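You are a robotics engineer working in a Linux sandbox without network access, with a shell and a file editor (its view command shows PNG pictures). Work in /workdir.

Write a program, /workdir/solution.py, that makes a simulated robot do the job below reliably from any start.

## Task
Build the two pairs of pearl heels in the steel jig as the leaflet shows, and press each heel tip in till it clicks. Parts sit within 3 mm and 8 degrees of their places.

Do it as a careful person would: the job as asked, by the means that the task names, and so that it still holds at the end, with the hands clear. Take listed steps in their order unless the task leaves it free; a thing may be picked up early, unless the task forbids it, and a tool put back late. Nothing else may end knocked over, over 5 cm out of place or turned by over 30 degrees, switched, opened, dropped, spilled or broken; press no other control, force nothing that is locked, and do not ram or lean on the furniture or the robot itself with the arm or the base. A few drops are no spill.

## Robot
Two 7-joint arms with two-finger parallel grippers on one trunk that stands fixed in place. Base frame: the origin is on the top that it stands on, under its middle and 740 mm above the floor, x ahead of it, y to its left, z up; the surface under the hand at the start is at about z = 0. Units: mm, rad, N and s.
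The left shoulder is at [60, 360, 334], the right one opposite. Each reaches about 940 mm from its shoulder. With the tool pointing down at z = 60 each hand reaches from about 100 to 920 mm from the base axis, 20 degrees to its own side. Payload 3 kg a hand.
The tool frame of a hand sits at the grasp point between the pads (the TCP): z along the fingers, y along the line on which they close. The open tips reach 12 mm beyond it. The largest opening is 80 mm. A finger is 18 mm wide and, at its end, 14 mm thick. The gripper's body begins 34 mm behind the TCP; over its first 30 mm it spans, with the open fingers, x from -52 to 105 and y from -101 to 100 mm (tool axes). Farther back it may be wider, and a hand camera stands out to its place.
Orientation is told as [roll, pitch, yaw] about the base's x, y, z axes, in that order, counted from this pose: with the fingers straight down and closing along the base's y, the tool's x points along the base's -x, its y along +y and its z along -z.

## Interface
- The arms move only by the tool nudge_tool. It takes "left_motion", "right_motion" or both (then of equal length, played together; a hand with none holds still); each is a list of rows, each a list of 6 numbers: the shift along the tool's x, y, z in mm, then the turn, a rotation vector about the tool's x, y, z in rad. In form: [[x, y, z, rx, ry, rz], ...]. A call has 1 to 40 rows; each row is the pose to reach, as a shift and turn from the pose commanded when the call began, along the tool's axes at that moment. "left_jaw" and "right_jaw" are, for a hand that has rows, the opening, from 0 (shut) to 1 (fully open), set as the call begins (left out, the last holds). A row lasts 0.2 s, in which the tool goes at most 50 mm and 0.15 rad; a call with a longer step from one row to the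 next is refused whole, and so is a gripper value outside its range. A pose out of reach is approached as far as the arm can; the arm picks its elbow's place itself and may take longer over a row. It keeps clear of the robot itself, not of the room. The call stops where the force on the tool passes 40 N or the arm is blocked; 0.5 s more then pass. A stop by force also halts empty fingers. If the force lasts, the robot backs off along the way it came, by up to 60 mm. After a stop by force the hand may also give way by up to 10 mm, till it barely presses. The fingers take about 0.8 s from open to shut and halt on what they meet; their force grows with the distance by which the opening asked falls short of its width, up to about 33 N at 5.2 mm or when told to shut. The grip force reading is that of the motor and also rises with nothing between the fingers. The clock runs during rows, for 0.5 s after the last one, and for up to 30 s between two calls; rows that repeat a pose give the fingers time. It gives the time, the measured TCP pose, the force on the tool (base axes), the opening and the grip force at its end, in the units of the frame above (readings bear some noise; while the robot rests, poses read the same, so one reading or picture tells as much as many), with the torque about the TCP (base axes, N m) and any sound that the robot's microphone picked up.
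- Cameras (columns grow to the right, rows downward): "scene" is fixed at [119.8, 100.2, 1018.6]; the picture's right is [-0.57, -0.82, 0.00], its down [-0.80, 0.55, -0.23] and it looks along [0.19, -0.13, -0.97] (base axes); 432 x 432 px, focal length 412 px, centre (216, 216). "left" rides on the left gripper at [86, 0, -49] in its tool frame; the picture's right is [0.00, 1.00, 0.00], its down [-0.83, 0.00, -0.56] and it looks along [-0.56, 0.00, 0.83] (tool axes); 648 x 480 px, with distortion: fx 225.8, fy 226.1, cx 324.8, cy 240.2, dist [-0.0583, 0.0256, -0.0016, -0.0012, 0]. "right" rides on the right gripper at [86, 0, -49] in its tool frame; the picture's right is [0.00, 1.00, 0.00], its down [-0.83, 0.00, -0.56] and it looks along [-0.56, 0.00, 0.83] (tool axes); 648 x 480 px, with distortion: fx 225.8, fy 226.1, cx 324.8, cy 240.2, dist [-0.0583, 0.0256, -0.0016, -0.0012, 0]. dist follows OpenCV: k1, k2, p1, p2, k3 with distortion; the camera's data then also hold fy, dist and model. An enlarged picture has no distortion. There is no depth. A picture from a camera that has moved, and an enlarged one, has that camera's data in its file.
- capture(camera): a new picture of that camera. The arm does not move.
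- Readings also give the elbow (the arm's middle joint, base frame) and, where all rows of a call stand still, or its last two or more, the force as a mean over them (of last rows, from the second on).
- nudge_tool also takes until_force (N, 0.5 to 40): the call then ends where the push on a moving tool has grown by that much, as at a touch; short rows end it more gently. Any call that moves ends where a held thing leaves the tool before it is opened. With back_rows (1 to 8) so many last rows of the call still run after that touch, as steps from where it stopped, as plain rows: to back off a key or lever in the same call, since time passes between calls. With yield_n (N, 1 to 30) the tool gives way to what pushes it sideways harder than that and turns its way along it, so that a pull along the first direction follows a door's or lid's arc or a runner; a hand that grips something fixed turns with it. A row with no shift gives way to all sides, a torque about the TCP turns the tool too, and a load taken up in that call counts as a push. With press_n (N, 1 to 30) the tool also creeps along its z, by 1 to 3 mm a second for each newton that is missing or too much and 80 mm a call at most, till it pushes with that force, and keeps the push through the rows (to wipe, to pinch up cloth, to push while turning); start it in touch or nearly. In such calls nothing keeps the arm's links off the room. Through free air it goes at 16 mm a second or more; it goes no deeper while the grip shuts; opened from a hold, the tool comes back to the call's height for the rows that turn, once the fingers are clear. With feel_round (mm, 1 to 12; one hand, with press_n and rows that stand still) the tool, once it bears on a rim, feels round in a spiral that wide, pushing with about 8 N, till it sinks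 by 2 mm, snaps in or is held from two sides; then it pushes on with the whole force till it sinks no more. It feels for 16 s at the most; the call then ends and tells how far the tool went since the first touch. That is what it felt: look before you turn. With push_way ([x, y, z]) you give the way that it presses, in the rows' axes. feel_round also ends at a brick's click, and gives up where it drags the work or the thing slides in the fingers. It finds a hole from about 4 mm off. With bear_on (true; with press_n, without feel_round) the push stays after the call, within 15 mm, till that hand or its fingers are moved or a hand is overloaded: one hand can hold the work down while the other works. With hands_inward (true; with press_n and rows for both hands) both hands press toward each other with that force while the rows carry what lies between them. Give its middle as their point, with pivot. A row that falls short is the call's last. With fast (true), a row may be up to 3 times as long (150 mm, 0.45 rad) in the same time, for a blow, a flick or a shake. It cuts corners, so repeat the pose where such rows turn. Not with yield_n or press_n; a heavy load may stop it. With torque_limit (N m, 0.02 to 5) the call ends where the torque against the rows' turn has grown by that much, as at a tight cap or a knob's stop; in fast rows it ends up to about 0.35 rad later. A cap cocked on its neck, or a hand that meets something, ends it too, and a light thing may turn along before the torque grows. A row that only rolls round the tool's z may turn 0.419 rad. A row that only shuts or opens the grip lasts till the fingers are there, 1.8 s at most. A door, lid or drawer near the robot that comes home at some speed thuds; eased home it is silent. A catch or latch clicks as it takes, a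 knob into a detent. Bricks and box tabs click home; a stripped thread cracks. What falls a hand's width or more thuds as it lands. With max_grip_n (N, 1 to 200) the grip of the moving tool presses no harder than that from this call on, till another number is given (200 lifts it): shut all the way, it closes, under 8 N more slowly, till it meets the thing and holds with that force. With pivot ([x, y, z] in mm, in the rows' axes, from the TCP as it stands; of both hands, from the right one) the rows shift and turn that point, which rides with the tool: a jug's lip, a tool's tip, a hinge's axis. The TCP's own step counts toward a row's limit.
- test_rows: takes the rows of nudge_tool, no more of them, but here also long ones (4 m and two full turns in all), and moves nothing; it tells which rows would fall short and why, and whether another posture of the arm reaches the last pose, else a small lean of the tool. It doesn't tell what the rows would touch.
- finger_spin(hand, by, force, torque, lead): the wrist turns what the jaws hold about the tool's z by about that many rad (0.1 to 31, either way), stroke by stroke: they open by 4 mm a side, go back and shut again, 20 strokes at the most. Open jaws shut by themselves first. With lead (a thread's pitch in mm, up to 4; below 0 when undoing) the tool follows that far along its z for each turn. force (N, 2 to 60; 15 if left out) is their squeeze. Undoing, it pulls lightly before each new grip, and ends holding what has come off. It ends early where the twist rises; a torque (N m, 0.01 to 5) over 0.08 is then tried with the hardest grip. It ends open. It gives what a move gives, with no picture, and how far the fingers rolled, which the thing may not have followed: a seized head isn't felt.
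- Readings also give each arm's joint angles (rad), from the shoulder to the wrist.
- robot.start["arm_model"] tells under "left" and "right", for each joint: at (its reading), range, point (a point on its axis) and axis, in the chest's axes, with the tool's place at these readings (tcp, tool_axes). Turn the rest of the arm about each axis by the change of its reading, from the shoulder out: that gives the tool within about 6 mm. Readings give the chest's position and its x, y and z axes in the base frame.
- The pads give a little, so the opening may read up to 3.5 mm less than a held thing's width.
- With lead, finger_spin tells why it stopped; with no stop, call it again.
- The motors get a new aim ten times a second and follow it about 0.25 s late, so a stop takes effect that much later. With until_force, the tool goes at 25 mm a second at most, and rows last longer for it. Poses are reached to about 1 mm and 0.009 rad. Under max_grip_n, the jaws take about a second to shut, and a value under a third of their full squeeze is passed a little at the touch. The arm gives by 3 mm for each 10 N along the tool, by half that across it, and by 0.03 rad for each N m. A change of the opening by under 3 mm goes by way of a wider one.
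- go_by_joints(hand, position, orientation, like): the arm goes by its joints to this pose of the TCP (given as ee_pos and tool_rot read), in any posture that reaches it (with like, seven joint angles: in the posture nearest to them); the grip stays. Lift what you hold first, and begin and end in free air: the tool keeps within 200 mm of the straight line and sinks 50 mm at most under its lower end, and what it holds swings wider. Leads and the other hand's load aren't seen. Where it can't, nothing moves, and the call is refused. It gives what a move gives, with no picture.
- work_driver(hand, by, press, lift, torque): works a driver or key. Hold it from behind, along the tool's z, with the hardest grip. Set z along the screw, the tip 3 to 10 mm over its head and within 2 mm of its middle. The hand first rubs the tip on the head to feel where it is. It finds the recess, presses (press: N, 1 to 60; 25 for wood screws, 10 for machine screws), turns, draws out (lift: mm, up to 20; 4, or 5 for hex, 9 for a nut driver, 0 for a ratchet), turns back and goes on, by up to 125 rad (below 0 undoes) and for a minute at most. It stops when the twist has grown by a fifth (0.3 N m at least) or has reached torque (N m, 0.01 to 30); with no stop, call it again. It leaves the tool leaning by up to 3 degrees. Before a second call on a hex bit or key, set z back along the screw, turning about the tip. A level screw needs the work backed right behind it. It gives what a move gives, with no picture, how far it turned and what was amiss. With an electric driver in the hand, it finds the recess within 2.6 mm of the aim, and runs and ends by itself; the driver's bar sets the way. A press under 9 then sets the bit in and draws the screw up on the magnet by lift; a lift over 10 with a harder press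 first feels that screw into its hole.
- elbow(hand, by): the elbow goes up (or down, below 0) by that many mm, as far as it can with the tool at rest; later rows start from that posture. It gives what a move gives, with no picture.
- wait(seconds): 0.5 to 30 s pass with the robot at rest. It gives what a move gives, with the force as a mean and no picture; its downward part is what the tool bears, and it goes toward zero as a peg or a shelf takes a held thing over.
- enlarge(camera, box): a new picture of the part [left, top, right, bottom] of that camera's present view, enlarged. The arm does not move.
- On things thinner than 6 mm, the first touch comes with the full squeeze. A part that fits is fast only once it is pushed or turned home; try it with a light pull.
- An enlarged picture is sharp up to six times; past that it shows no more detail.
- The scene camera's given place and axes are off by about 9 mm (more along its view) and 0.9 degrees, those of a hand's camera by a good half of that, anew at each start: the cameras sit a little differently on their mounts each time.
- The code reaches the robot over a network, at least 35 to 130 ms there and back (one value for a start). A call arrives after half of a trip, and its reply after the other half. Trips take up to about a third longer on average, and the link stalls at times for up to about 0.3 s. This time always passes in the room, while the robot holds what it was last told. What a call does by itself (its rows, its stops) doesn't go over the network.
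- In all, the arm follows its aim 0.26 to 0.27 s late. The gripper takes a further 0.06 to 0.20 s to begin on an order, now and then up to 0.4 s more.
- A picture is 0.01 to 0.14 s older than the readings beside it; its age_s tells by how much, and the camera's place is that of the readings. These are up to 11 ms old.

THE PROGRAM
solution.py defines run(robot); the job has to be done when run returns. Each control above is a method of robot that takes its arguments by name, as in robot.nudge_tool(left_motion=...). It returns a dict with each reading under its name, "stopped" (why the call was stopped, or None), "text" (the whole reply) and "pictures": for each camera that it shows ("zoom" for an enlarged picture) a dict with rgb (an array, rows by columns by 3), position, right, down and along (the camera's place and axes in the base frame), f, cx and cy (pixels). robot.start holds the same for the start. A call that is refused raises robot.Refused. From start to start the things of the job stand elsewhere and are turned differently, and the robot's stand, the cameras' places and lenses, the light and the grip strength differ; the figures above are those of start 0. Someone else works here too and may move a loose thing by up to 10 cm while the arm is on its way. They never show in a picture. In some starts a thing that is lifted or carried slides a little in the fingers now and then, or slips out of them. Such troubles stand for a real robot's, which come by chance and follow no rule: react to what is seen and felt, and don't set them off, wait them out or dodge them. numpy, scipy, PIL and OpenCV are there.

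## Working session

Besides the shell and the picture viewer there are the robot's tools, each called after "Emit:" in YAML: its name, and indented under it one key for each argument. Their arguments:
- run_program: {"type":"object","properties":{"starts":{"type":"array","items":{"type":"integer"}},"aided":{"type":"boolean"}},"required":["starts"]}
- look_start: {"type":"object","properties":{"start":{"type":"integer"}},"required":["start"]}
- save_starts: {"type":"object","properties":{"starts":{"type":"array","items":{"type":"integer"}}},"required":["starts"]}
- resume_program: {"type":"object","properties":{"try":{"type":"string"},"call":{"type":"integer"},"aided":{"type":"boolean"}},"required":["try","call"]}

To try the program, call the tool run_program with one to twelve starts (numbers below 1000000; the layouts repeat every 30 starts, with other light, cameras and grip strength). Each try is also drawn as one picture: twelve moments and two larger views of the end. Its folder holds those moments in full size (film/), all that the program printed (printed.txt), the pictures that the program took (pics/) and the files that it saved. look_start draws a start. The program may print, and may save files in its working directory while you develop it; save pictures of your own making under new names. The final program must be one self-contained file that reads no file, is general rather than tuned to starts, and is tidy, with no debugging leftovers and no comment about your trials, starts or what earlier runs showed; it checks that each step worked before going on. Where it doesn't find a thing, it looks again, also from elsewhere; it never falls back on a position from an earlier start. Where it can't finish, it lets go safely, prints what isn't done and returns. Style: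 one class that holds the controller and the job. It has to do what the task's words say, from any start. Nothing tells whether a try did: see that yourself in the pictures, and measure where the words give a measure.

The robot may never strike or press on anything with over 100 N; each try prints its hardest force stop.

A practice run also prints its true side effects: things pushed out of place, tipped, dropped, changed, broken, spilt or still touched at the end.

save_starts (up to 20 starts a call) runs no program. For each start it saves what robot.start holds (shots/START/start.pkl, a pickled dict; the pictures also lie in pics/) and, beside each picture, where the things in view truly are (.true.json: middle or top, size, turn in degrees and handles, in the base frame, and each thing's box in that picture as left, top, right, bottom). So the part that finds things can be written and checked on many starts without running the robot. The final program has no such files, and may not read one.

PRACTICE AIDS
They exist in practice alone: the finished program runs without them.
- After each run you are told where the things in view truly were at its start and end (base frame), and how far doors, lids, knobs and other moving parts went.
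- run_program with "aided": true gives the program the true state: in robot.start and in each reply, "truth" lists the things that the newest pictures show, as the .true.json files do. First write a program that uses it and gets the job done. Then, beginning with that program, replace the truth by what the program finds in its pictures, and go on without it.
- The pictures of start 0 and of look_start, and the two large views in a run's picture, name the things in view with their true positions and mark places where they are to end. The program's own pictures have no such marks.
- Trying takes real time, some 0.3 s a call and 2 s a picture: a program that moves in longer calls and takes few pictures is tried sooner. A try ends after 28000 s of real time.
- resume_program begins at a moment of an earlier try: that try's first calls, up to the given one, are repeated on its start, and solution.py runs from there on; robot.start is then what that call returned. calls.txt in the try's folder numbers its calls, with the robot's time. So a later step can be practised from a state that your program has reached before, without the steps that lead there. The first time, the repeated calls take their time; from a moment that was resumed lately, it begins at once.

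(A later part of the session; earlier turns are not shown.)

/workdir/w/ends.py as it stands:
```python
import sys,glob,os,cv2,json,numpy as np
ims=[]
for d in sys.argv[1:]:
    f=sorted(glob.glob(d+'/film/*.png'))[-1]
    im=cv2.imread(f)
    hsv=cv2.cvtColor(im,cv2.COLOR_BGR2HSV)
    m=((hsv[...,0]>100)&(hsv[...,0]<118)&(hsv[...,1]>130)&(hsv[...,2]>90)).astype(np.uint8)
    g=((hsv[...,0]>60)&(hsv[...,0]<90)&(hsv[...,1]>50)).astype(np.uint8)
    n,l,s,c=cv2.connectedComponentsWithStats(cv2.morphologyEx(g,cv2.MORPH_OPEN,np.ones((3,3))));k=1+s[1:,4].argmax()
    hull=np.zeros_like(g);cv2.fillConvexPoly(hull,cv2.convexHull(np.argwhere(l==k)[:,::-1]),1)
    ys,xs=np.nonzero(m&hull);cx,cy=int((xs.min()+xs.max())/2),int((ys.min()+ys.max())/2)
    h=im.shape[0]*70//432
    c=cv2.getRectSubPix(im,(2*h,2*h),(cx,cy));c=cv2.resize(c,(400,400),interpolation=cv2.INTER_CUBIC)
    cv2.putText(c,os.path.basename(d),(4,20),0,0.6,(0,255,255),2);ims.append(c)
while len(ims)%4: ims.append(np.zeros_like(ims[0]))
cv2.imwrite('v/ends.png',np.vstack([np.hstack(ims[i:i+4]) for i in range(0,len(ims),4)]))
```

Emit:
run_program:
  starts: [31,34,37,40,43]

```text
start 31: the program ran to its end; ended at 906 s after 886 calls; force stops 0; side effects: none; picture: runs/037_start31/film.png
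truly, at the start (base frame, mm): keeper plate middle [466.0, 104.0, 25.0], turned -90.0 degrees; pink heel block middle [475.0, 447.0, 39.0], turned -81.0 degrees; gold crystal ring middle [177.0, -33.0, 11.0], turned 22.0 degrees; white pearl middle [294.0, 442.0, 22.0], turned -101.0 degrees; pink heel block middle [456.0, -268.0, 39.0], turned -82.0 degrees; gold crystal ring middle [200.0, 148.0, 13.0], turned -88.0 degrees; white pearl middle [240.0, -61.0, 22.0], turned -109.0 degrees; silver heel block middle [446.0, -103.0, 39.0], turned -51.0 degrees; silver crystal ring middle [470.0, 321.0, 13.0], turned -72.0 degrees; grey pearl middle [409.0, -210.0, 22.0], turned 75.0 degrees; silver heel block middle [340.0, 505.0, 39.0], turned -97.0 degrees; silver crystal ring middle [197.0, -233.0, 13.0], turned -127.0 degrees; grey pearl middle [334.0, 315.0, 22.0], turned -16.0 degrees; heel tip middle [277.0, 300.0, 21.0], turned 85.0 degrees; heel tip middle [230.0, 239.0, 21.0], turned 72.0 degrees; heel tip middle [146.0, -157.0, 12.0], turned -15.0 degrees
truly, at the end (base frame, mm): keeper plate middle [351.0, 104.0, 38.0], turned -90.0 degrees; pink heel block middle [354.0, 133.0, 49.0], turned -89.0 degrees; gold crystal ring middle [352.0, 133.0, 49.0], turned 77.0 degrees; white pearl middle [351.0, 192.0, 66.0], turned 19.0 degrees; pink heel block middle [353.0, 192.0, 49.0], turned -91.0 degrees; gold crystal ring middle [351.0, 192.0, 49.0], turned -103.0 degrees; white pearl middle [352.0, 133.0, 66.0], turned -68.0 degrees; silver heel block middle [354.0, 76.0, 49.0], turned -89.0 degrees; silver crystal ring middle [352.0, 76.0, 75.0], turned -120.0 degrees; grey pearl middle [351.0, 17.0, 58.0], turned 106.0 degrees; silver heel block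 middle [353.0, 18.0, 49.0], turned -90.0 degrees; silver crystal ring middle [351.0, 18.0, 75.0], turned -97.0 degrees; grey pearl middle [352.0, 76.0, 58.0], turned -27.0 degrees; heel tip middle [351.0, 75.0, 80.0], turned 48.0 degrees; heel tip middle [351.0, 18.0, 80.0], turned 39.0 degrees; heel tip middle [352.0, 133.0, 80.0], turned 48.0 degrees
Setback: the white pearl has moved.
Setback: the white pearl is no longer there.
Setback: the tip has slipped.
Both pairs of heels are built, and all four tips are pressed home.

start 34: the program ran to its end; ended at 1061 s after 886 calls; force stops 0; side effects: none; picture: runs/037_start34/film.png
truly, at the start (base frame, mm): keeper plate middle [466.0, 104.0, 25.0], turned -90.0 degrees; pink heel block middle [189.0, 345.0, 39.0], turned -115.0 degrees; gold crystal ring middle [261.0, -145.0, 13.0], turned -113.0 degrees; white pearl middle [484.0, 365.0, 22.0], turned 120.0 degrees; pink heel block middle [146.0, -113.0, 30.0], turned -7.0 degrees; gold crystal ring middle [174.0, 264.0, 10.0], turned -104.0 degrees; white pearl middle [319.0, -66.0, 22.0], turned -102.0 degrees; silver heel block middle [434.0, -110.0, 39.0], turned 67.0 degrees; silver crystal ring middle [135.0, 444.0, 4.0], turned -146.0 degrees; grey pearl middle [491.0, -195.0, 22.0], turned -159.0 degrees; silver heel block middle [364.0, 485.0, 39.0], turned 149.0 degrees; silver crystal ring middle [257.0, -215.0, 13.0], turned 0.0 degrees; grey pearl middle [292.0, 462.0, 22.0], turned -139.0 degrees; heel tip middle [208.0, 225.0, 21.0], turned 61.0 degrees; heel tip middle [238.0, 442.0, 21.0], turned -131.0 degrees; heel tip middle [151.0, 102.0, 12.0], turned -160.0 degrees
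truly, at the end (base frame, mm): keeper plate middle [351.0, 104.0, 38.0], turned -90.0 degrees; pink heel block middle [354.0, 133.0, 49.0], turned -89.0 degrees; gold crystal ring middle [351.0, 191.0, 49.0], turned -98.0 degrees; white pearl middle [351.0, 133.0, 66.0], turned -42.0 degrees; pink heel block middle [353.0, 191.0, 49.0], turned -89.0 degrees; gold crystal ring middle [352.0, 133.0, 49.0], turned 88.0 degrees; white pearl middle [351.0, 191.0, 66.0], turned -87.0 degrees; silver heel block middle [354.0, 75.0, 49.0], turned -91.0 degrees; silver crystal ring middle [351.0, 18.0, 75.0], turned 147.0 degrees; grey pearl middle [351.0, 76.0, 58.0], turned -123.0 degrees; silver heel block middle [353.0, 17.0, 49.0], turned -91.0 degrees; silver crystal ring middle [351.0, 76.0, 75.0], turned 19.0 degrees; grey pearl middle [351.0, 18.0, 58.0], turned -82.0 degrees; heel tip middle [352.0, 133.0, 80.0], turned 49.0 degrees; heel tip middle [351.0, 17.0, 80.0], turned 167.0 degrees; heel tip middle [351.0, 75.0, 80.0], turned -175.0 degrees
Setback: the block cannot be put in as it is held.
Setback: the block cannot be put in as it is held.
Setback: the grey pearl has moved.
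Setback: there is no way to take the silver ring.
Setback: the silver block is no longer there.
Both pairs of heels are built, and all four tips are pressed home.

start 37: the program ran to its end; ended at 913 s after 826 calls; force stops 0; side effects: none; picture: runs/037_start37/film.png
truly, at the start (base frame, mm): keeper plate middle [466.0, 4.0, 25.0], turned -90.0 degrees; pink heel block middle [246.0, 320.0, 39.0], turned -123.0 degrees; gold crystal ring middle [499.0, -250.0, 13.0], turned -35.0 degrees; white pearl middle [394.0, 209.0, 22.0], turned -178.0 degrees; pink heel block middle [284.0, -310.0, 39.0], turned 102.0 degrees; gold crystal ring middle [174.0, 246.0, 10.0], turned 173.0 degrees; white pearl middle [189.0, -193.0, 22.0], turned 58.0 degrees; silver heel block middle [428.0, -207.0, 39.0], turned -55.0 degrees; silver crystal ring middle [474.0, 238.0, 13.0], turned 78.0 degrees; grey pearl middle [182.0, -289.0, 22.0], turned -18.0 degrees; silver heel block middle [318.0, 336.0, 39.0], turned 150.0 degrees; silver crystal ring middle [414.0, -99.0, 13.0], turned 87.0 degrees; grey pearl middle [305.0, 221.0, 22.0], turned 124.0 degrees; heel tip middle [207.0, 377.0, 21.0], turned -103.0 degrees; heel tip middle [186.0, 197.0, 21.0], turned -113.0 degrees; heel tip middle [143.0, -244.0, 12.0], turned 79.0 degrees
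truly, at the end (base frame, mm): keeper plate middle [351.0, 4.0, 38.0], turned -90.0 degrees; pink heel block middle [353.0, 34.0, 49.0], turned -90.0 degrees; gold crystal ring middle [351.0, 91.0, 49.0], turned -6.0 degrees; white pearl middle [351.0, 91.0, 66.0], turned 177.0 degrees; pink heel block middle [353.0, 91.0, 49.0], turned -90.0 degrees; gold crystal ring middle [351.0, 33.0, 49.0], turned -154.0 degrees; white pearl middle [351.0, 34.0, 66.0], turned 88.0 degrees; silver heel block middle [353.0, -82.0, 49.0], turned -89.0 degrees; silver crystal ring middle [351.0, -24.0, 75.0], turned 49.0 degrees; grey pearl middle [351.0, -82.0, 58.0], turned -105.0 degrees; silver heel block middle [353.0, -24.0, 49.0], turned -90.0 degrees; silver crystal ring middle [351.0, -82.0, 75.0], turned 87.0 degrees; grey pearl middle [351.0, -24.0, 58.0], turned 110.0 degrees; heel tip middle [351.0, -24.0, 80.0], turned -45.0 degrees; heel tip middle [351.0, 34.0, 80.0], turned -141.0 degrees; heel tip middle [351.0, -82.0, 80.0], turned 49.0 degrees
Setback: the pink block has moved.
Setback: the gold ring is no longer there.
Setback: the gold ring is no longer there.
Both pairs of heels are built, and all four tips are pressed home.

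start 40: the program ran to its end; ended at 933 s after 800 calls; force stops 0; side effects: none; picture: runs/037_start40/film.png
truly, at the start (base frame, mm): keeper plate middle [466.0, 4.0, 25.0], turned -90.0 degrees; pink heel block middle [498.0, 258.0, 39.0], turned 144.0 degrees; gold crystal ring middle [140.0, -156.0, 4.0], turned 90.0 degrees; white pearl middle [252.0, 118.0, 22.0], turned -76.0 degrees; pink heel block middle [441.0, -281.0, 39.0], turned -171.0 degrees; gold crystal ring middle [263.0, 283.0, 13.0], turned 149.0 degrees; white pearl middle [184.0, 1.0, 22.0], turned 30.0 degrees; silver heel block middle [244.0, -161.0, 39.0], turned -77.0 degrees; silver crystal ring middle [115.0, 205.0, 4.0], turned -48.0 degrees; grey pearl middle [456.0, -372.0, 22.0], turned 47.0 degrees; silver heel block middle [264.0, 233.0, 39.0], turned 140.0 degrees; silver crystal ring middle [192.0, -347.0, 13.0], turned 95.0 degrees; grey pearl middle [211.0, 318.0, 22.0], turned 61.0 degrees; heel tip middle [292.0, 346.0, 21.0], turned 51.0 degrees; heel tip middle [321.0, -272.0, 21.0], turned 103.0 degrees; heel tip middle [191.0, 99.0, 21.0], turned -20.0 degrees
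truly, at the end (base frame, mm): keeper plate middle [352.0, 4.0, 38.0], turned -90.0 degrees; pink heel block middle [353.0, 91.0, 49.0], turned -89.0 degrees; gold crystal ring middle [351.0, 33.0, 49.0], turned 136.0 degrees; white pearl middle [351.0, 91.0, 66.0], turned -91.0 degrees; pink heel block middle [354.0, 33.0, 49.0], turned -89.0 degrees; gold crystal ring middle [351.0, 91.0, 49.0], turned 121.0 degrees; white pearl middle [351.0, 33.0, 66.0], turned 14.0 degrees; silver heel block middle [353.0, -25.0, 49.0], turned -90.0 degrees; silver crystal ring middle [351.0, -25.0, 75.0], turned 40.0 degrees; grey pearl middle [351.0, -25.0, 58.0], turned 66.0 degrees; silver heel block middle [354.0, -83.0, 49.0], turned -90.0 degrees; silver crystal ring middle [351.0, -82.0, 75.0], turned 123.0 degrees; grey pearl middle [351.0, -82.0, 58.0], turned 123.0 degrees; heel tip middle [351.0, -25.0, 80.0], turned 14.0 degrees; heel tip middle [351.0, -83.0, 80.0], turned 113.0 degrees; heel tip middle [351.0, 91.0, 80.0], turned -49.0 degrees
Both pairs of heels are built, and all four tips are pressed home.

start 43: the program ran to its end; ended at 912 s after 795 calls; force stops 0; side effects: none; picture: runs/037_start43/film.png
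truly, at the start (base frame, mm): keeper plate middle [466.0, 4.0, 25.0], turned -90.0 degrees; pink heel block middle [324.0, 212.0, 39.0], turned -133.0 degrees; gold crystal ring middle [252.0, -368.0, 13.0], turned -165.0 degrees; white pearl middle [406.0, 415.0, 22.0], turned 77.0 degrees; pink heel block middle [293.0, -286.0, 39.0], turned 164.0 degrees; white pearl middle [431.0, -253.0, 22.0], turned 24.0 degrees; silver heel block middle [164.0, -218.0, 36.0], turned -30.0 degrees; silver crystal ring middle [463.0, 189.0, 13.0], turned -126.0 degrees; grey pearl middle [273.0, -76.0, 22.0], turned 98.0 degrees; silver heel block middle [453.0, 289.0, 39.0], turned -129.0 degrees; silver crystal ring middle [433.0, -153.0, 13.0], turned -90.0 degrees; grey pearl middle [464.0, 385.0, 22.0], turned -16.0 degrees; heel tip middle [200.0, 367.0, 21.0], turned -129.0 degrees; heel tip middle [395.0, -152.0, 21.0], turned 93.0 degrees; heel tip middle [205.0, 54.0, 21.0], turned -77.0 degrees; heel tip middle [163.0, 88.0, 12.0], turned -78.0 degrees
truly, at the end (base frame, mm): keeper plate middle [351.0, 5.0, 38.0], turned -90.0 degrees; pink heel block middle [354.0, 33.0, 49.0], turned -90.0 degrees; gold crystal ring middle [351.0, 91.0, 49.0], turned 134.0 degrees; white pearl middle [351.0, 33.0, 66.0], turned 38.0 degrees; pink heel block middle [354.0, 91.0, 49.0], turned -90.0 degrees; gold crystal ring middle [351.0, 33.0, 49.0], turned 129.0 degrees; white pearl middle [351.0, 91.0, 66.0], turned 38.0 degrees; silver heel block middle [354.0, -83.0, 49.0], turned -94.0 degrees; silver crystal ring middle [352.0, -25.0, 75.0], turned -154.0 degrees; grey pearl middle [352.0, -25.0, 58.0], turned 98.0 degrees; silver heel block middle [354.0, -25.0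, 49.0], turned -89.0 degrees; silver crystal ring middle [351.0, -83.0, 75.0], turned -90.0 degrees; grey pearl middle [351.0, -83.0, 58.0], turned -91.0 degrees; heel tip middle [351.0, -83.0, 80.0], turned -70.0 degrees; heel tip middle [351.0, 91.0, 80.0], turned 65.0 degrees; heel tip middle [352.0, 33.0, 80.0], turned -112.0 degrees
Both pairs of heels are built, and all four tips are pressed home.
```

```bash
cd /workdir; cp solution.py w/final_v3.py; rm -rf src_v3; cp -r src src_v3; python w/ends.py runs/037_start31 runs/037_start34 runs/037_start37 runs/037_start40 runs/037_start43
```

```text
(no output)
```

View /workdir/v/ends.png

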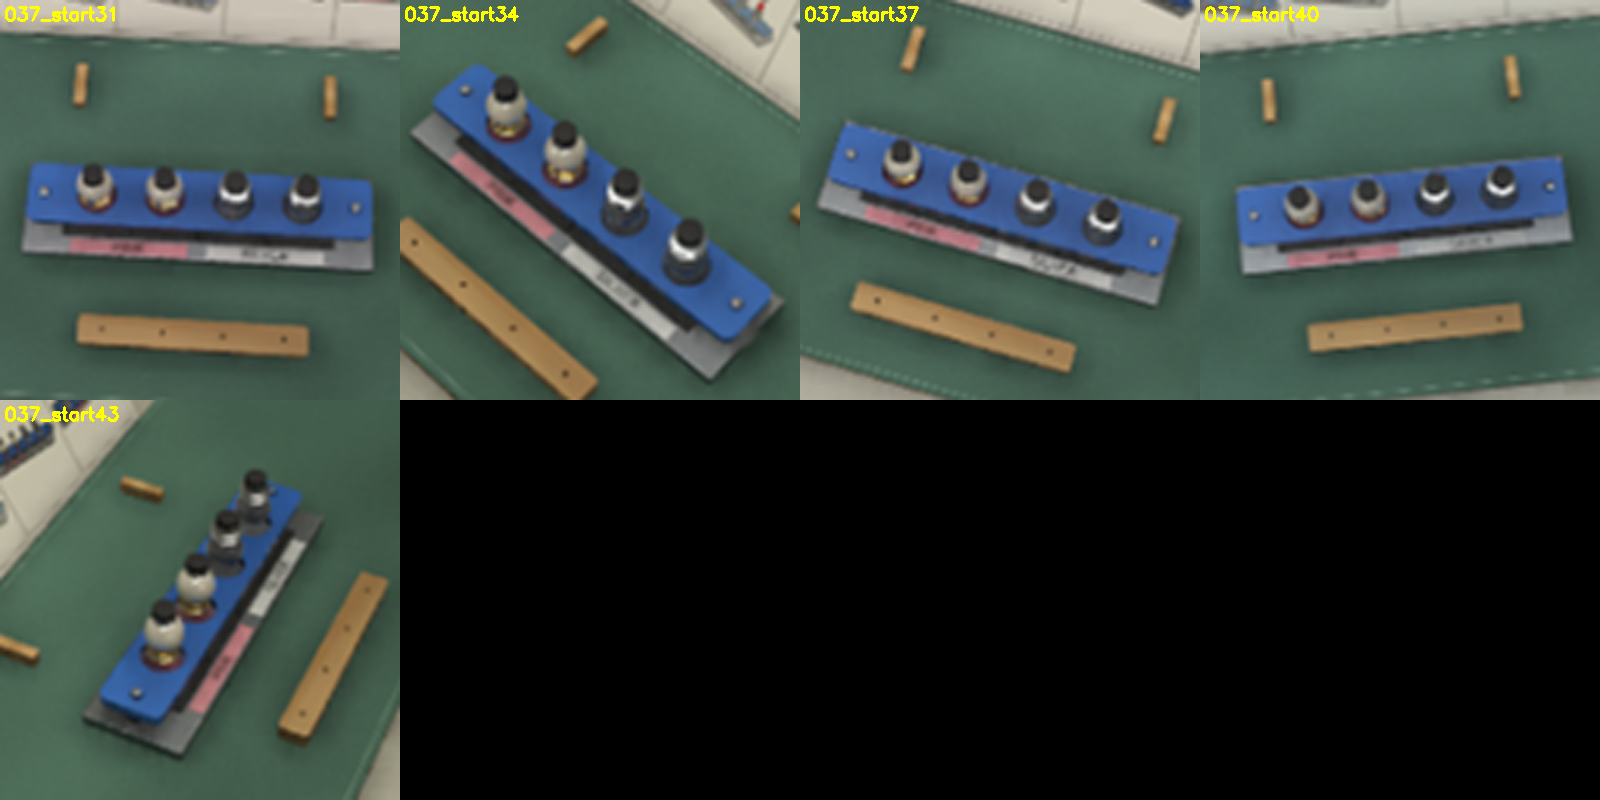

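Emit:
run_program:
  starts: [46,49,52,55,57]

```text
start 46: the program ran to its end; ended at 1047 s after 932 calls; force stops 0; side effects: none; picture: runs/038_start46/film.png
truly, at the start (base frame, mm): keeper plate middle [466.0, -196.0, 25.0], turned -90.0 degrees; pink heel block middle [361.0, 122.0, 39.0], turned 111.0 degrees; gold crystal ring middle [182.0, -322.0, 13.0], turned 176.0 degrees; white pearl middle [460.0, 104.0, 22.0], turned 23.0 degrees; pink heel block middle [168.0, -490.0, 36.0], turned 171.0 degrees; gold crystal ring middle [250.0, 180.0, 13.0], turned 104.0 degrees; white pearl middle [431.0, -385.0, 22.0], turned 152.0 degrees; silver heel block middle [241.0, -507.0, 39.0], turned -19.0 degrees; silver crystal ring middle [405.0, -303.0, 13.0], turned 173.0 degrees; grey pearl middle [329.0, -510.0, 22.0], turned -138.0 degrees; silver heel block middle [409.0, 208.0, 39.0], turned -111.0 degrees; silver crystal ring middle [193.0, -434.0, 13.0], turned 116.0 degrees; heel tip middle [232.0, -37.0, 21.0], turned -109.0 degrees; heel tip middle [240.0, 78.0, 21.0], turned -13.0 degrees; heel tip middle [276.0, 0.0, 21.0], turned -67.0 degrees; heel leaflet middle [625.0, -207.0, 133.0], turned -91.0 degrees
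truly, at the end (base frame, mm): keeper plate middle [351.0, -196.0, 38.0], turned -90.0 degrees; pink heel block middle [354.0, -109.0, 49.0], turned -91.0 degrees; gold crystal ring middle [351.0, -166.0, 49.0], turned -168.0 degrees; white pearl middle [352.0, -109.0, 66.0], turned 5.0 degrees; pink heel block middle [353.0, -167.0, 49.0], turned -92.0 degrees; gold crystal ring middle [351.0, -109.0, 49.0], turned 73.0 degrees; white pearl middle [351.0, -167.0, 66.0], turned 124.0 degrees; silver heel block middle [353.0, -283.0, 49.0], turned -89.0 degrees; silver crystal ring middle [351.0, -225.0, 75.0], turned 174.0 degrees; grey pearl middle [351.0, -283.0, 58.0], turned -119.0 degrees; silver heel block middle [353.0, -224.0, 49.0], turned -90.0 degrees; silver crystal ring middle [351.0, -283.0, 75.0], turned 116.0 degrees; grey pearl middle [351.0, -225.0, 58.0], turned -4.0 degrees; heel tip middle [351.0, -224.0, 80.0], turned 20.0 degrees; heel tip middle [351.0, -166.0, 80.0], turned -122.0 degrees; heel tip middle [351.0, -283.0, 80.0], turned 3.0 degrees
Setback: the pink block has moved.
Setback: the block has slipped.
Setback: the block does not sit in the fingers as it should.
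Both pairs of heels are built, and all four tips are pressed home.

start 49: the program ran to its end; ended at 864 s after 751 calls; force stops 0; side effects: none; picture: runs/038_start49/film.png
truly, at the start (base frame, mm): keeper plate middle [466.0, 104.0, 25.0], turned -90.0 degrees; pink heel block middle [449.0, 304.0, 39.0], turned 99.0 degrees; gold crystal ring middle [353.0, -161.0, 13.0], turned -20.0 degrees; white pearl middle [292.0, 500.0, 22.0], turned -72.0 degrees; pink heel block middle [471.0, -202.0, 39.0], turned -22.0 degrees; gold crystal ring middle [412.0, 93.0, 13.0], turned -58.0 degrees; white pearl middle [125.0, 130.0, 13.0], turned 12.0 degrees; silver heel block middle [282.0, -140.0, 39.0], turned -93.0 degrees; silver crystal ring middle [219.0, 492.0, 13.0], turned -58.0 degrees; grey pearl middle [352.0, -264.0, 22.0], turned 139.0 degrees; silver heel block middle [458.0, 437.0, 39.0], turned -45.0 degrees; silver crystal ring middle [219.0, -30.0, 13.0], turned -73.0 degrees; grey pearl middle [256.0, 258.0, 22.0], turned -118.0 degrees; heel tip middle [349.0, 352.0, 21.0], turned 78.0 degrees; heel tip middle [173.0, 67.0, 12.0], turned -161.0 degrees; heel tip middle [190.0, -239.0, 21.0], turned -72.0 degrees
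truly, at the end (base frame, mm): keeper plate middle [351.0, 104.0, 38.0], turned -90.0 degrees; pink heel block middle [353.0, 134.0, 49.0], turned -90.0 degrees; gold crystal ring middle [351.0, 133.0, 49.0], turned -32.0 degrees; white pearl middle [351.0, 133.0, 66.0], turned -131.0 degrees; pink heel block middle [353.0, 192.0, 49.0], turned -90.0 degrees; gold crystal ring middle [351.0, 191.0, 49.0], turned -43.0 degrees; white pearl middle [351.0, 192.0, 66.0], turned 44.0 degrees; silver heel block middle [354.0, 75.0, 49.0], turned -89.0 degrees; silver crystal ring middle [351.0, 18.0, 75.0], turned -135.0 degrees; grey pearl middle [352.0, 75.0, 58.0], turned 170.0 degrees; silver heel block middle [354.0, 18.0, 49.0], turned -91.0 degrees; silver crystal ring middle [352.0, 75.0, 75.0], turned -58.0 degrees; grey pearl middle [351.0, 18.0, 58.0], turned -148.0 degrees; heel tip middle [352.0, 75.0, 80.0], turned 32.0 degrees; heel tip middle [351.0, 18.0, 80.0], turned -156.0 degrees; heel tip middle [351.0, 192.0, 80.0], turned -173.0 degrees
Both pairs of heels are built, and all four tips are pressed home.

start 52: the program ran to its end; ended at 960 s after 829 calls; force stops 0; side effects: none; picture: runs/038_start52/film.png
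truly, at the start (base frame, mm): keeper plate middle [466.0, -96.0, 25.0], turned -90.0 degrees; pink heel block middle [161.0, 36.0, 35.0], turned -161.0 degrees; gold crystal ring middle [148.0, -90.0, 4.0], turned -133.0 degrees; white pearl middle [157.0, -35.0, 13.0], turned -8.0 degrees; pink heel block middle [166.0, -427.0, 36.0], turned 8.0 degrees; gold crystal ring middle [277.0, -117.0, 13.0], turned 85.0 degrees; white pearl middle [462.0, -360.0, 22.0], turned -54.0 degrees; silver heel block middle [164.0, -153.0, 35.0], turned 100.0 degrees; silver crystal ring middle [238.0, 36.0, 13.0], turned -50.0 degrees; grey pearl middle [232.0, -314.0, 22.0], turned -111.0 degrees; silver crystal ring middle [183.0, -303.0, 13.0], turned -41.0 degrees; grey pearl middle [423.0, 152.0, 22.0], turned 34.0 degrees; heel tip middle [459.0, 230.0, 21.0], turned 171.0 degrees; heel tip middle [295.0, 91.0, 21.0], turned 174.0 degrees; heel tip middle [175.0, 101.0, 12.0], turned -86.0 degrees; heel tip middle [143.0, 142.0, 12.0], turned 177.0 degrees
truly, at the end (base frame, mm): keeper plate middle [351.0, -95.0, 38.0], turned -90.0 degrees; pink heel block middle [353.0, -9.0, 49.0], turned -90.0 degrees; gold crystal ring middle [351.0, -67.0, 49.0], turned -163.0 degrees; white pearl middle [351.0, -9.0, 66.0], turned -23.0 degrees; pink heel block middle [354.0, -67.0, 49.0], turned -87.0 degrees; gold crystal ring middle [351.0, -9.0, 49.0], turned 99.0 degrees; white pearl middle [351.0, -67.0, 66.0], turned 112.0 degrees; silver heel block middle [353.0, -183.0, 49.0], turned -90.0 degrees; silver crystal ring middle [351.0, -125.0, 75.0], turned -51.0 degrees; grey pearl middle [351.0, -183.0, 58.0], turned -149.0 degrees; silver heel block middle [354.0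, -125.0, 49.0], turned -91.0 degrees; silver crystal ring middle [351.0, -183.0, 75.0], turned -72.0 degrees; grey pearl middle [351.0, -125.0, 58.0], turned 16.0 degrees; heel tip middle [351.0, -9.0, 80.0], turned 146.0 degrees; heel tip middle [351.0, -67.0, 80.0], turned 170.0 degrees; heel tip middle [351.0, -125.0, 80.0], turned -85.0 degrees
Setback: the grey pearl has moved.
Setback: the silver ring is not as it seemed.
Setback: the white pearl is no longer there.
Both pairs of heels are built, and all four tips are pressed home.

start 55: the program ran to its end; ended at 945 s after 818 calls; force stops 0; side effects: none; picture: runs/038_start55/film.png
truly, at the start (base frame, mm): keeper plate middle [466.0, 4.0, 25.0], turned -90.0 degrees; pink heel block middle [291.0, 399.0, 39.0], turned -156.0 degrees; gold crystal ring middle [131.0, -202.0, 4.0], turned -83.0 degrees; white pearl middle [191.0, 308.0, 22.0], turned 20.0 degrees; pink heel block middle [264.0, -349.0, 39.0], turned -151.0 degrees; gold crystal ring middle [449.0, 184.0, 13.0], turned 127.0 degrees; white pearl middle [185.0, -127.0, 22.0], turned -93.0 degrees; silver heel block middle [462.0, -359.0, 39.0], turned -89.0 degrees; silver crystal ring middle [388.0, 411.0, 13.0], turned -131.0 degrees; grey pearl middle [375.0, -251.0, 22.0], turned 110.0 degrees; silver heel block middle [366.0, 354.0, 39.0], turned 173.0 degrees; silver crystal ring middle [466.0, -200.0, 13.0], turned 117.0 degrees; grey pearl middle [426.0, 247.0, 22.0], turned 14.0 degrees; heel tip middle [157.0, -55.0, 12.0], turned 119.0 degrees; heel tip middle [302.0, 310.0, 21.0], turned -37.0 degrees; heel tip middle [213.0, -53.0, 18.0], turned -90.0 degrees
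truly, at the end (base frame, mm): keeper plate middle [351.0, 4.0, 38.0], turned -90.0 degrees; pink heel block middle [354.0, 33.0, 49.0], turned -90.0 degrees; gold crystal ring middle [351.0, 34.0, 49.0], turned -155.0 degrees; white pearl middle [351.0, 34.0, 66.0], turned -130.0 degrees; pink heel block middle [354.0, 91.0, 49.0], turned -90.0 degrees; gold crystal ring middle [351.0, 92.0, 49.0], turned 132.0 degrees; white pearl middle [352.0, 91.0, 66.0], turned -33.0 degrees; silver heel block middle [354.0, -25.0, 49.0], turned -90.0 degrees; silver crystal ring middle [351.0, -82.0, 75.0], turned 169.0 degrees; grey pearl middle [351.0, -25.0, 58.0], turned 125.0 degrees; silver heel block middle [353.0, -82.0, 49.0], turned -90.0 degrees; silver crystal ring middle [351.0, -25.0, 75.0], turned 117.0 degrees; grey pearl middle [351.0, -82.0, 58.0], turned -22.0 degrees; heel tip middle [351.0, 91.0, 80.0], turned 58.0 degrees; heel tip middle [351.0, -25.0, 80.0], turned -54.0 degrees; heel tip middle [351.0, -82.0, 80.0], turned 100.0 degrees
Setback: the pink block has moved.
Setback: the pearl has slipped.
Both pairs of heels are built, and all four tips are pressed home.

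start 57: the program ran to its end; ended at 898 s after 824 calls; force stops 0; side effects: none; picture: runs/038_start57/film.png
truly, at the start (base frame, mm): keeper plate middle [466.0, -96.0, 25.0], turned -90.0 degrees; pink heel block middle [167.0, -12.0, 36.0], turned -114.0 degrees; gold crystal ring middle [345.0, -329.0, 13.0], turned 89.0 degrees; white pearl middle [187.0, 192.0, 22.0], turned 54.0 degrees; pink heel block middle [191.0, -268.0, 39.0], turned -166.0 degrees; gold crystal ring middle [403.0, -113.0, 13.0], turned -31.0 degrees; white pearl middle [477.0, -365.0, 22.0], turned -146.0 degrees; silver heel block middle [443.0, -308.0, 39.0], turned 177.0 degrees; silver crystal ring middle [213.0, 111.0, 13.0], turned 123.0 degrees; grey pearl middle [205.0, -190.0, 22.0], turned 82.0 degrees; silver heel block middle [327.0, 266.0, 39.0], turned -69.0 degrees; silver crystal ring middle [278.0, -388.0, 13.0], turned -2.0 degrees; grey pearl middle [462.0, 107.0, 22.0], turned 150.0 degrees; heel tip middle [167.0, 52.0, 12.0], turned -10.0 degrees; heel tip middle [277.0, 112.0, 21.0], turned 143.0 degrees; heel tip middle [399.0, -194.0, 21.0], turned -180.0 degrees
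truly, at the end (base frame, mm): keeper plate middle [351.0, -96.0, 38.0], turned -90.0 degrees; pink heel block middle [354.0, -9.0, 49.0], turned -90.0 degrees; gold crystal ring middle [351.0, -67.0, 49.0], turned 104.0 degrees; white pearl middle [351.0, -67.0, 66.0], turned 26.0 degrees; pink heel block middle [353.0, -67.0, 49.0], turned -89.0 degrees; gold crystal ring middle [352.0, -9.0, 49.0], turned -23.0 degrees; white pearl middle [351.0, -9.0, 66.0], turned -100.0 degrees; silver heel block middle [354.0, -125.0, 49.0], turned -91.0 degrees; silver crystal ring middle [351.0, -125.0, 75.0], turned 78.0 degrees; grey pearl middle [351.0, -183.0, 58.0], turned 98.0 degrees; silver heel block middle [353.0, -183.0, 49.0], turned -90.0 degrees; silver crystal ring middle [351.0, -183.0, 75.0], turned -76.0 degrees; grey pearl middle [351.0, -125.0, 58.0], turned 120.0 degrees; heel tip middle [351.0, -125.0, 80.0], turned -24.0 degrees; heel tip middle [351.0, -67.0, 80.0], turned 110.0 degrees; heel tip middle [351.0, -9.0, 80.0], turned -163.0 degrees
Setback: the pink block has moved.
Both pairs of heels are built, and all four tips are pressed home.
```

```bash
cd /workdir; cmp solution.py w/final_v3.py && echo same; python w/ends.py runs/038_start46 runs/038_start49 runs/038_start52 runs/038_start55 runs/038_start57; grep -nE "open\(|truth|pickle|imwrite|Spy|import " solution.py; for d in runs/037_start* runs/038_start*; do echo "== $d"; cat $d/printed.txt; done; ls runs/038_start46
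```

```text
same
6:import heapq
7:from functools import partial
8:from types import SimpleNamespace as Record
10:import cv2
11:import numpy as np
12:from scipy import sparse
13:from scipy.spatial.transform import Rotation
== runs/037_start31
Setback: the white pearl has moved.
Setback: the white pearl is no longer there.
Setback: the tip has slipped.
Both pairs of heels are built, and all four tips are pressed home.
== runs/037_start34
Setback: the block cannot be put in as it is held.
Setback: the block cannot be put in as it is held.
Setback: the grey pearl has moved.
Setback: there is no way to take the silver ring.
Setback: the silver block is no longer there.
Both pairs of heels are built, and all four tips are pressed home.
== runs/037_start37
Setback: the pink block has moved.
Setback: the gold ring is no longer there.
Setback: the gold ring is no longer there.
Both pairs of heels are built, and all four tips are pressed home.
== runs/037_start40
Both pairs of heels are built, and all four tips are pressed home.
== runs/037_start43
Both pairs of heels are built, and all four tips are pressed home.
== runs/038_start46
Setback: the pink block has moved.
Setback: the block has slipped.
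Setback: the block does not sit in the fingers as it should.
Both pairs of heels are built, and all four tips are pressed home.
== runs/038_start49
Both pairs of heels are built, and all four tips are pressed home.
== runs/038_start52
Setback: the grey pearl has moved.
Setback: the silver ring is not as it seemed.
Setback: the white pearl is no longer there.
Both pairs of heels are built, and all four tips are pressed home.
== runs/038_start55
Setback: the pink block has moved.
Setback: the pearl has slipped.
Both pairs of heels are built, and all four tips are pressed home.
== runs/038_start57
Setback: the pink block has moved.
Both pairs of heels are built, and all four tips are pressed home.
calls.txt
film
film.png
pics
printed.txt
solution.py
```

View /workdir/v/ends.png

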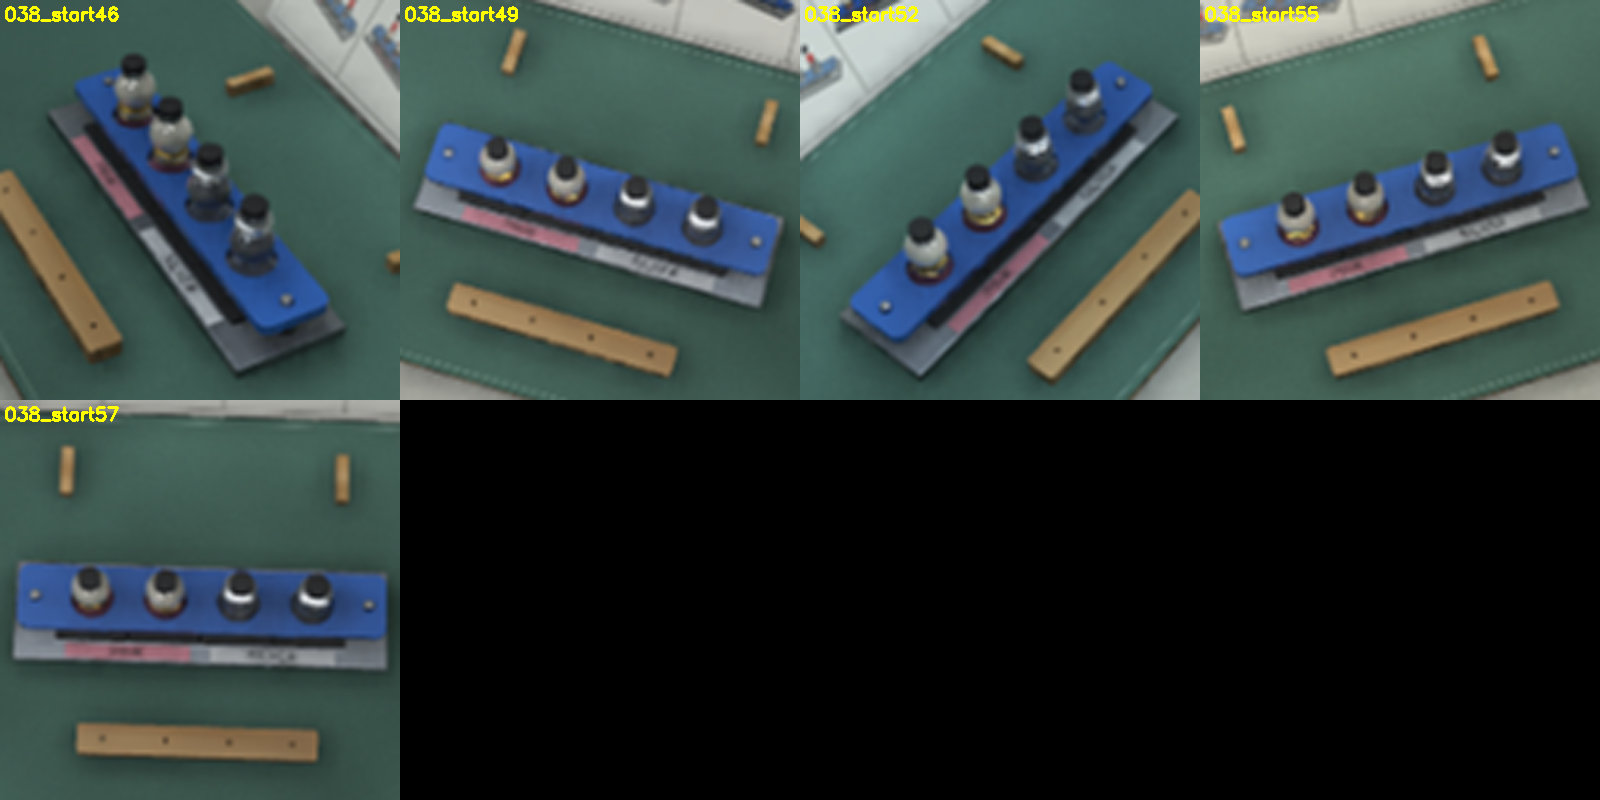

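```bash
cd /workdir; head -5 runs/038_start46/calls.txt | cut -c1-300; for d in runs/037_start* runs/038_start*; do echo "== $d snaps: $(grep -ciE 'snap|click' $d/calls.txt) thuds: $(grep -ci thud $d/calls.txt)"; grep -iE 'thud|left the|leant|blocked|slip|leaves|lost' $d/calls.txt | cut -c1-260; done; cat w/seq.py | head -40; cat w/callpics.py
```

```text
1 2.3 s nudge_tool
2 4.1 s nudge_tool
3 5.8 s go_by_joints
4 7.7 s go_by_joints
5 7.7 s enlarge
== runs/037_start31 snaps: 0 thuds: 0
== runs/037_start34 snaps: 0 thuds: 0
== runs/037_start37 snaps: 0 thuds: 0
== runs/037_start40 snaps: 0 thuds: 0
== runs/037_start43 snaps: 0 thuds: 0
== runs/038_start46 snaps: 0 thuds: 0
== runs/038_start49 snaps: 0 thuds: 0
== runs/038_start52 snaps: 0 thuds: 0
== runs/038_start55 snaps: 0 thuds: 0
== runs/038_start57 snaps: 0 thuds: 0
import sys
L=[l.split() for l in open(sys.argv[1]+'/calls.txt')]
s=''
for l in L:
    c={'nudge_tool':'n','go_by_joints':'G','enlarge':'e','test_rows':'t','capture':'c'}.get(l[3],'?')
    if int(l[0])%100==1: s+='\n%4s %6s '%(l[0],l[1])
    s+=c
print(s)
import sys,os,cv2,numpy as np,json
d,a,b=sys.argv[1],int(sys.argv[2]),int(sys.argv[3])
calls=[int(l.split()[0]) for l in open(d+'/calls.txt') if l.split()[3] in('enlarge','capture')]
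pics=sorted([p for p in os.listdir(d+'/pics') if p.endswith('png') and not p.startswith('000')],key=lambda p:int(p.split('_')[0]))
print(len(calls),len(pics))
ims=[]
for c,p in zip(calls,pics):
    if a<=c<=b:
        im=cv2.resize(cv2.imread(d+'/pics/'+p),(324,240));cv2.putText(im,'%d %s'%(c,p[:3]),(4,20),0,0.6,(0,255,255),2);ims.append(im)
while len(ims)%5: ims.append(np.zeros_like(ims[0]))
cv2.imwrite('v/cp.png',np.vstack([np.hstack(ims[i:i+5]) for i in range(0,len(ims),5)]))
```

```bash
cd /workdir; for r in 037_start31 038_start46 038_start55; do echo $r; python w/seq.py runs/$r; done
```

```text
037_start31

   1    2.1 nnGGeGeGeGeGeGeGGGeGeGeGeGeGeGeGeeeeGeeeeGeeeGeeeeeGeeeGeeeeeeGeeeeeeeeGeeeeeGeeeeeeGeeeGeeeeeeGGeee
 101   92.8 GeGeeGeeeeeeeGeeeeGeeeGteeeeetntnennnnnnGtetntneennnnnnnennGGGteeeeeeeeeetntnennnnnnGtetntneennnnnnn
 201  189.8 ennGteeeeetntnennnnnnGtetntneennnnnnnennGteeetntnennnnnnGtetntneennnnnnnnennGeeeeGnennnnnnnnneGtnenn
 301  302.1 nnnntntetntnennnnnnnnennGGGteetntnennnnnnGtetntneennnnnnnnennGeeeeeeGteeeeetntnennnnnnGtetntneennnnn
 401  403.4 nnnennGteeetntnennnnnnGtetntneennnnnnnnennGteetntnennnnnnGtetntneennnnnnnnennGteeeeetntnennGteeeeeee
 501  504.1 eeeeetntnennnnnnGGtetntneennnnnnnnennGGGGteeeenGeeeGeeeGeeeeeGeeeGteetntnennnnnntntetntneennnnnnnnen
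 601  603.6 nGteeeeetntnennnnnnGtetntneennnnnnnnennGteeeeeeeetntnennnnnnGtetntneennnnnnnnennGteeeeetntnennnnnnGt
 701  696.0 etntneennnnnnnnennGnnnnnnnnGteetntnennnnnnGtetntneennnnnnnnennGnnnnnnnnGGGteeetntnennnnnnnnGeeGteetn
 801  807.0 tnennnnnnGGtetntneennnnnnnnennGnnnnnnnnGteetntnennnnnnGGtetntneennnnnnnnennGnnnnnnnnGG
038_start46

   1    2.3 nnGGeGeGeGeGeGGeGGGeGeGeGeGeGeGeGeeeeeGeeeeeeGeeeGeeeeGeeeeeeeeGeeGeeeeeeeGeeeeeeeeGeeeeeeGeGeGeGeGe
 101  110.0 GeGeGeGeeeGeGeGeGeeeeeeGGGGeeeGeeeeGeeGeeeeGeeGeGeeeeeGeeeeeGteeetntnennGeeeeGteeeeeetntnennnnnnGtet
 201  223.3 ntneennnnnnnennGGGteeeetntnennnnnnGGtetntneennnnnnnennGteeeeeeGetntnennnnnnnGeeeeeeeeGteeeeetntnennn
 301  330.1 nnnGteGnnnnnGeeeeeGeGeGGteetntnennnnnnGtetntneennnnnnnnennGGGteeGeGtnennnnnnGtetntneennnnnnnnennGeee
 401  452.7 eGnennnnnnnnneGGGtnennnnnntntetntnennnnnnnnennGGGGteeeeeeeetntnennnnnnGtetntneennnnnnnnennGteetntnen
 501  568.2 nnnnnGtetntneennnnnnnnennGteeGtnennnnnnGtetntneennnnnnnnennGteetntnennnnnnGtetntneennnnnnnnennGteeee
 601  676.7 eeeetntnennnnnnGtetntneennnnnnnnennGteeGtnennnnnnGtetntneennnnnnnnennGGGteeeetntnennnnnnGtetntneennn
 701  781.3 nnnnnennGGGteetntnennnnnnGtetntneennnnnnnnennGGteeGtnennnnnnGtetntneennnnnnnnennGnnnnnnnnGteeetntnen
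 801  894.2 nnnnnGtetntneennnnnnnnennGeGnnnnnnnnGteeeetntnennnnnnGGtetntneennnnnnnnennGeGnnnnnnnnGteeGtnennnnnnG
 901 1011.1 GtetntneennnnnnnnennGeGnnnnnnnnG
038_start55

   1    2.4 nnGGeGeGeGeGeGeGGGGeGeGeGeGeGeGeGeeeeeGeeeeGeeGeeeeeGeeeGeeeGeeeeeeeGeeeeGGteeetntnennGeeGteeetntnen
 101  119.1 nnnnnGtetntneennnnnnnnnennGGGteeeetntnennnnnnGtetntneennnnnnnennGteeeetntnennnnnnGtetntneennnnnnnnnn
 201  241.3 nnnnennGteeeGetntnennnnnnGtetntneennnnnnnnnnennGeeGnennnnnnnnneGtnennnnnntntetntnennnnnnnnennGteeeee
 301  368.9 etntnennnnnnGtetntneennnnnnnnennGGGGteetntnennnnnnGtetntneennnnnnnnennGteeeetntnennnnnnGtetntneennnn
 401  478.3 nnnnennGteeeeetntnennnnnnnnGeeeGteeeeeetntnennnnnnGtetntneennnnnnnnennGteeeetntnennnnnnGtetntneennnn
 501  584.1 nnnnennGteeeetntnennnnnnGtetntneennnnnnnnennGteeeeetntnennnnnnGtetntneennnnnnnennGteeeeeeeeeetntnenn
 601  689.5 nnnnGtetntneennnnnnnnennGteeeeetntnennnnnnGtetntneennnnnnnnennGnnnnnnnnGteeeeeetntnennnnnnGtetntneen
 701  795.0 nnnnnnnennGnnnnnnnnGGGteeeeetntnennnnnnGGtetntneennnnnnnnennGnnnnnnnnGteetntnennnnnnGGteGGtneennnnnn
 801  918.5 nnennGGeGnnnnnnnnG
```

```bash
cd /workdir; python w/callpics.py runs/037_start31 775 803; cp v/cp.png v/s31.png; python w/callpics.py runs/038_start46 260 326; cp v/cp.png v/s46.png; python w/callpics.py runs/038_start55 411 445; cp v/cp.png v/s55.png
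```

```text
285 285
295 295
224 224
```

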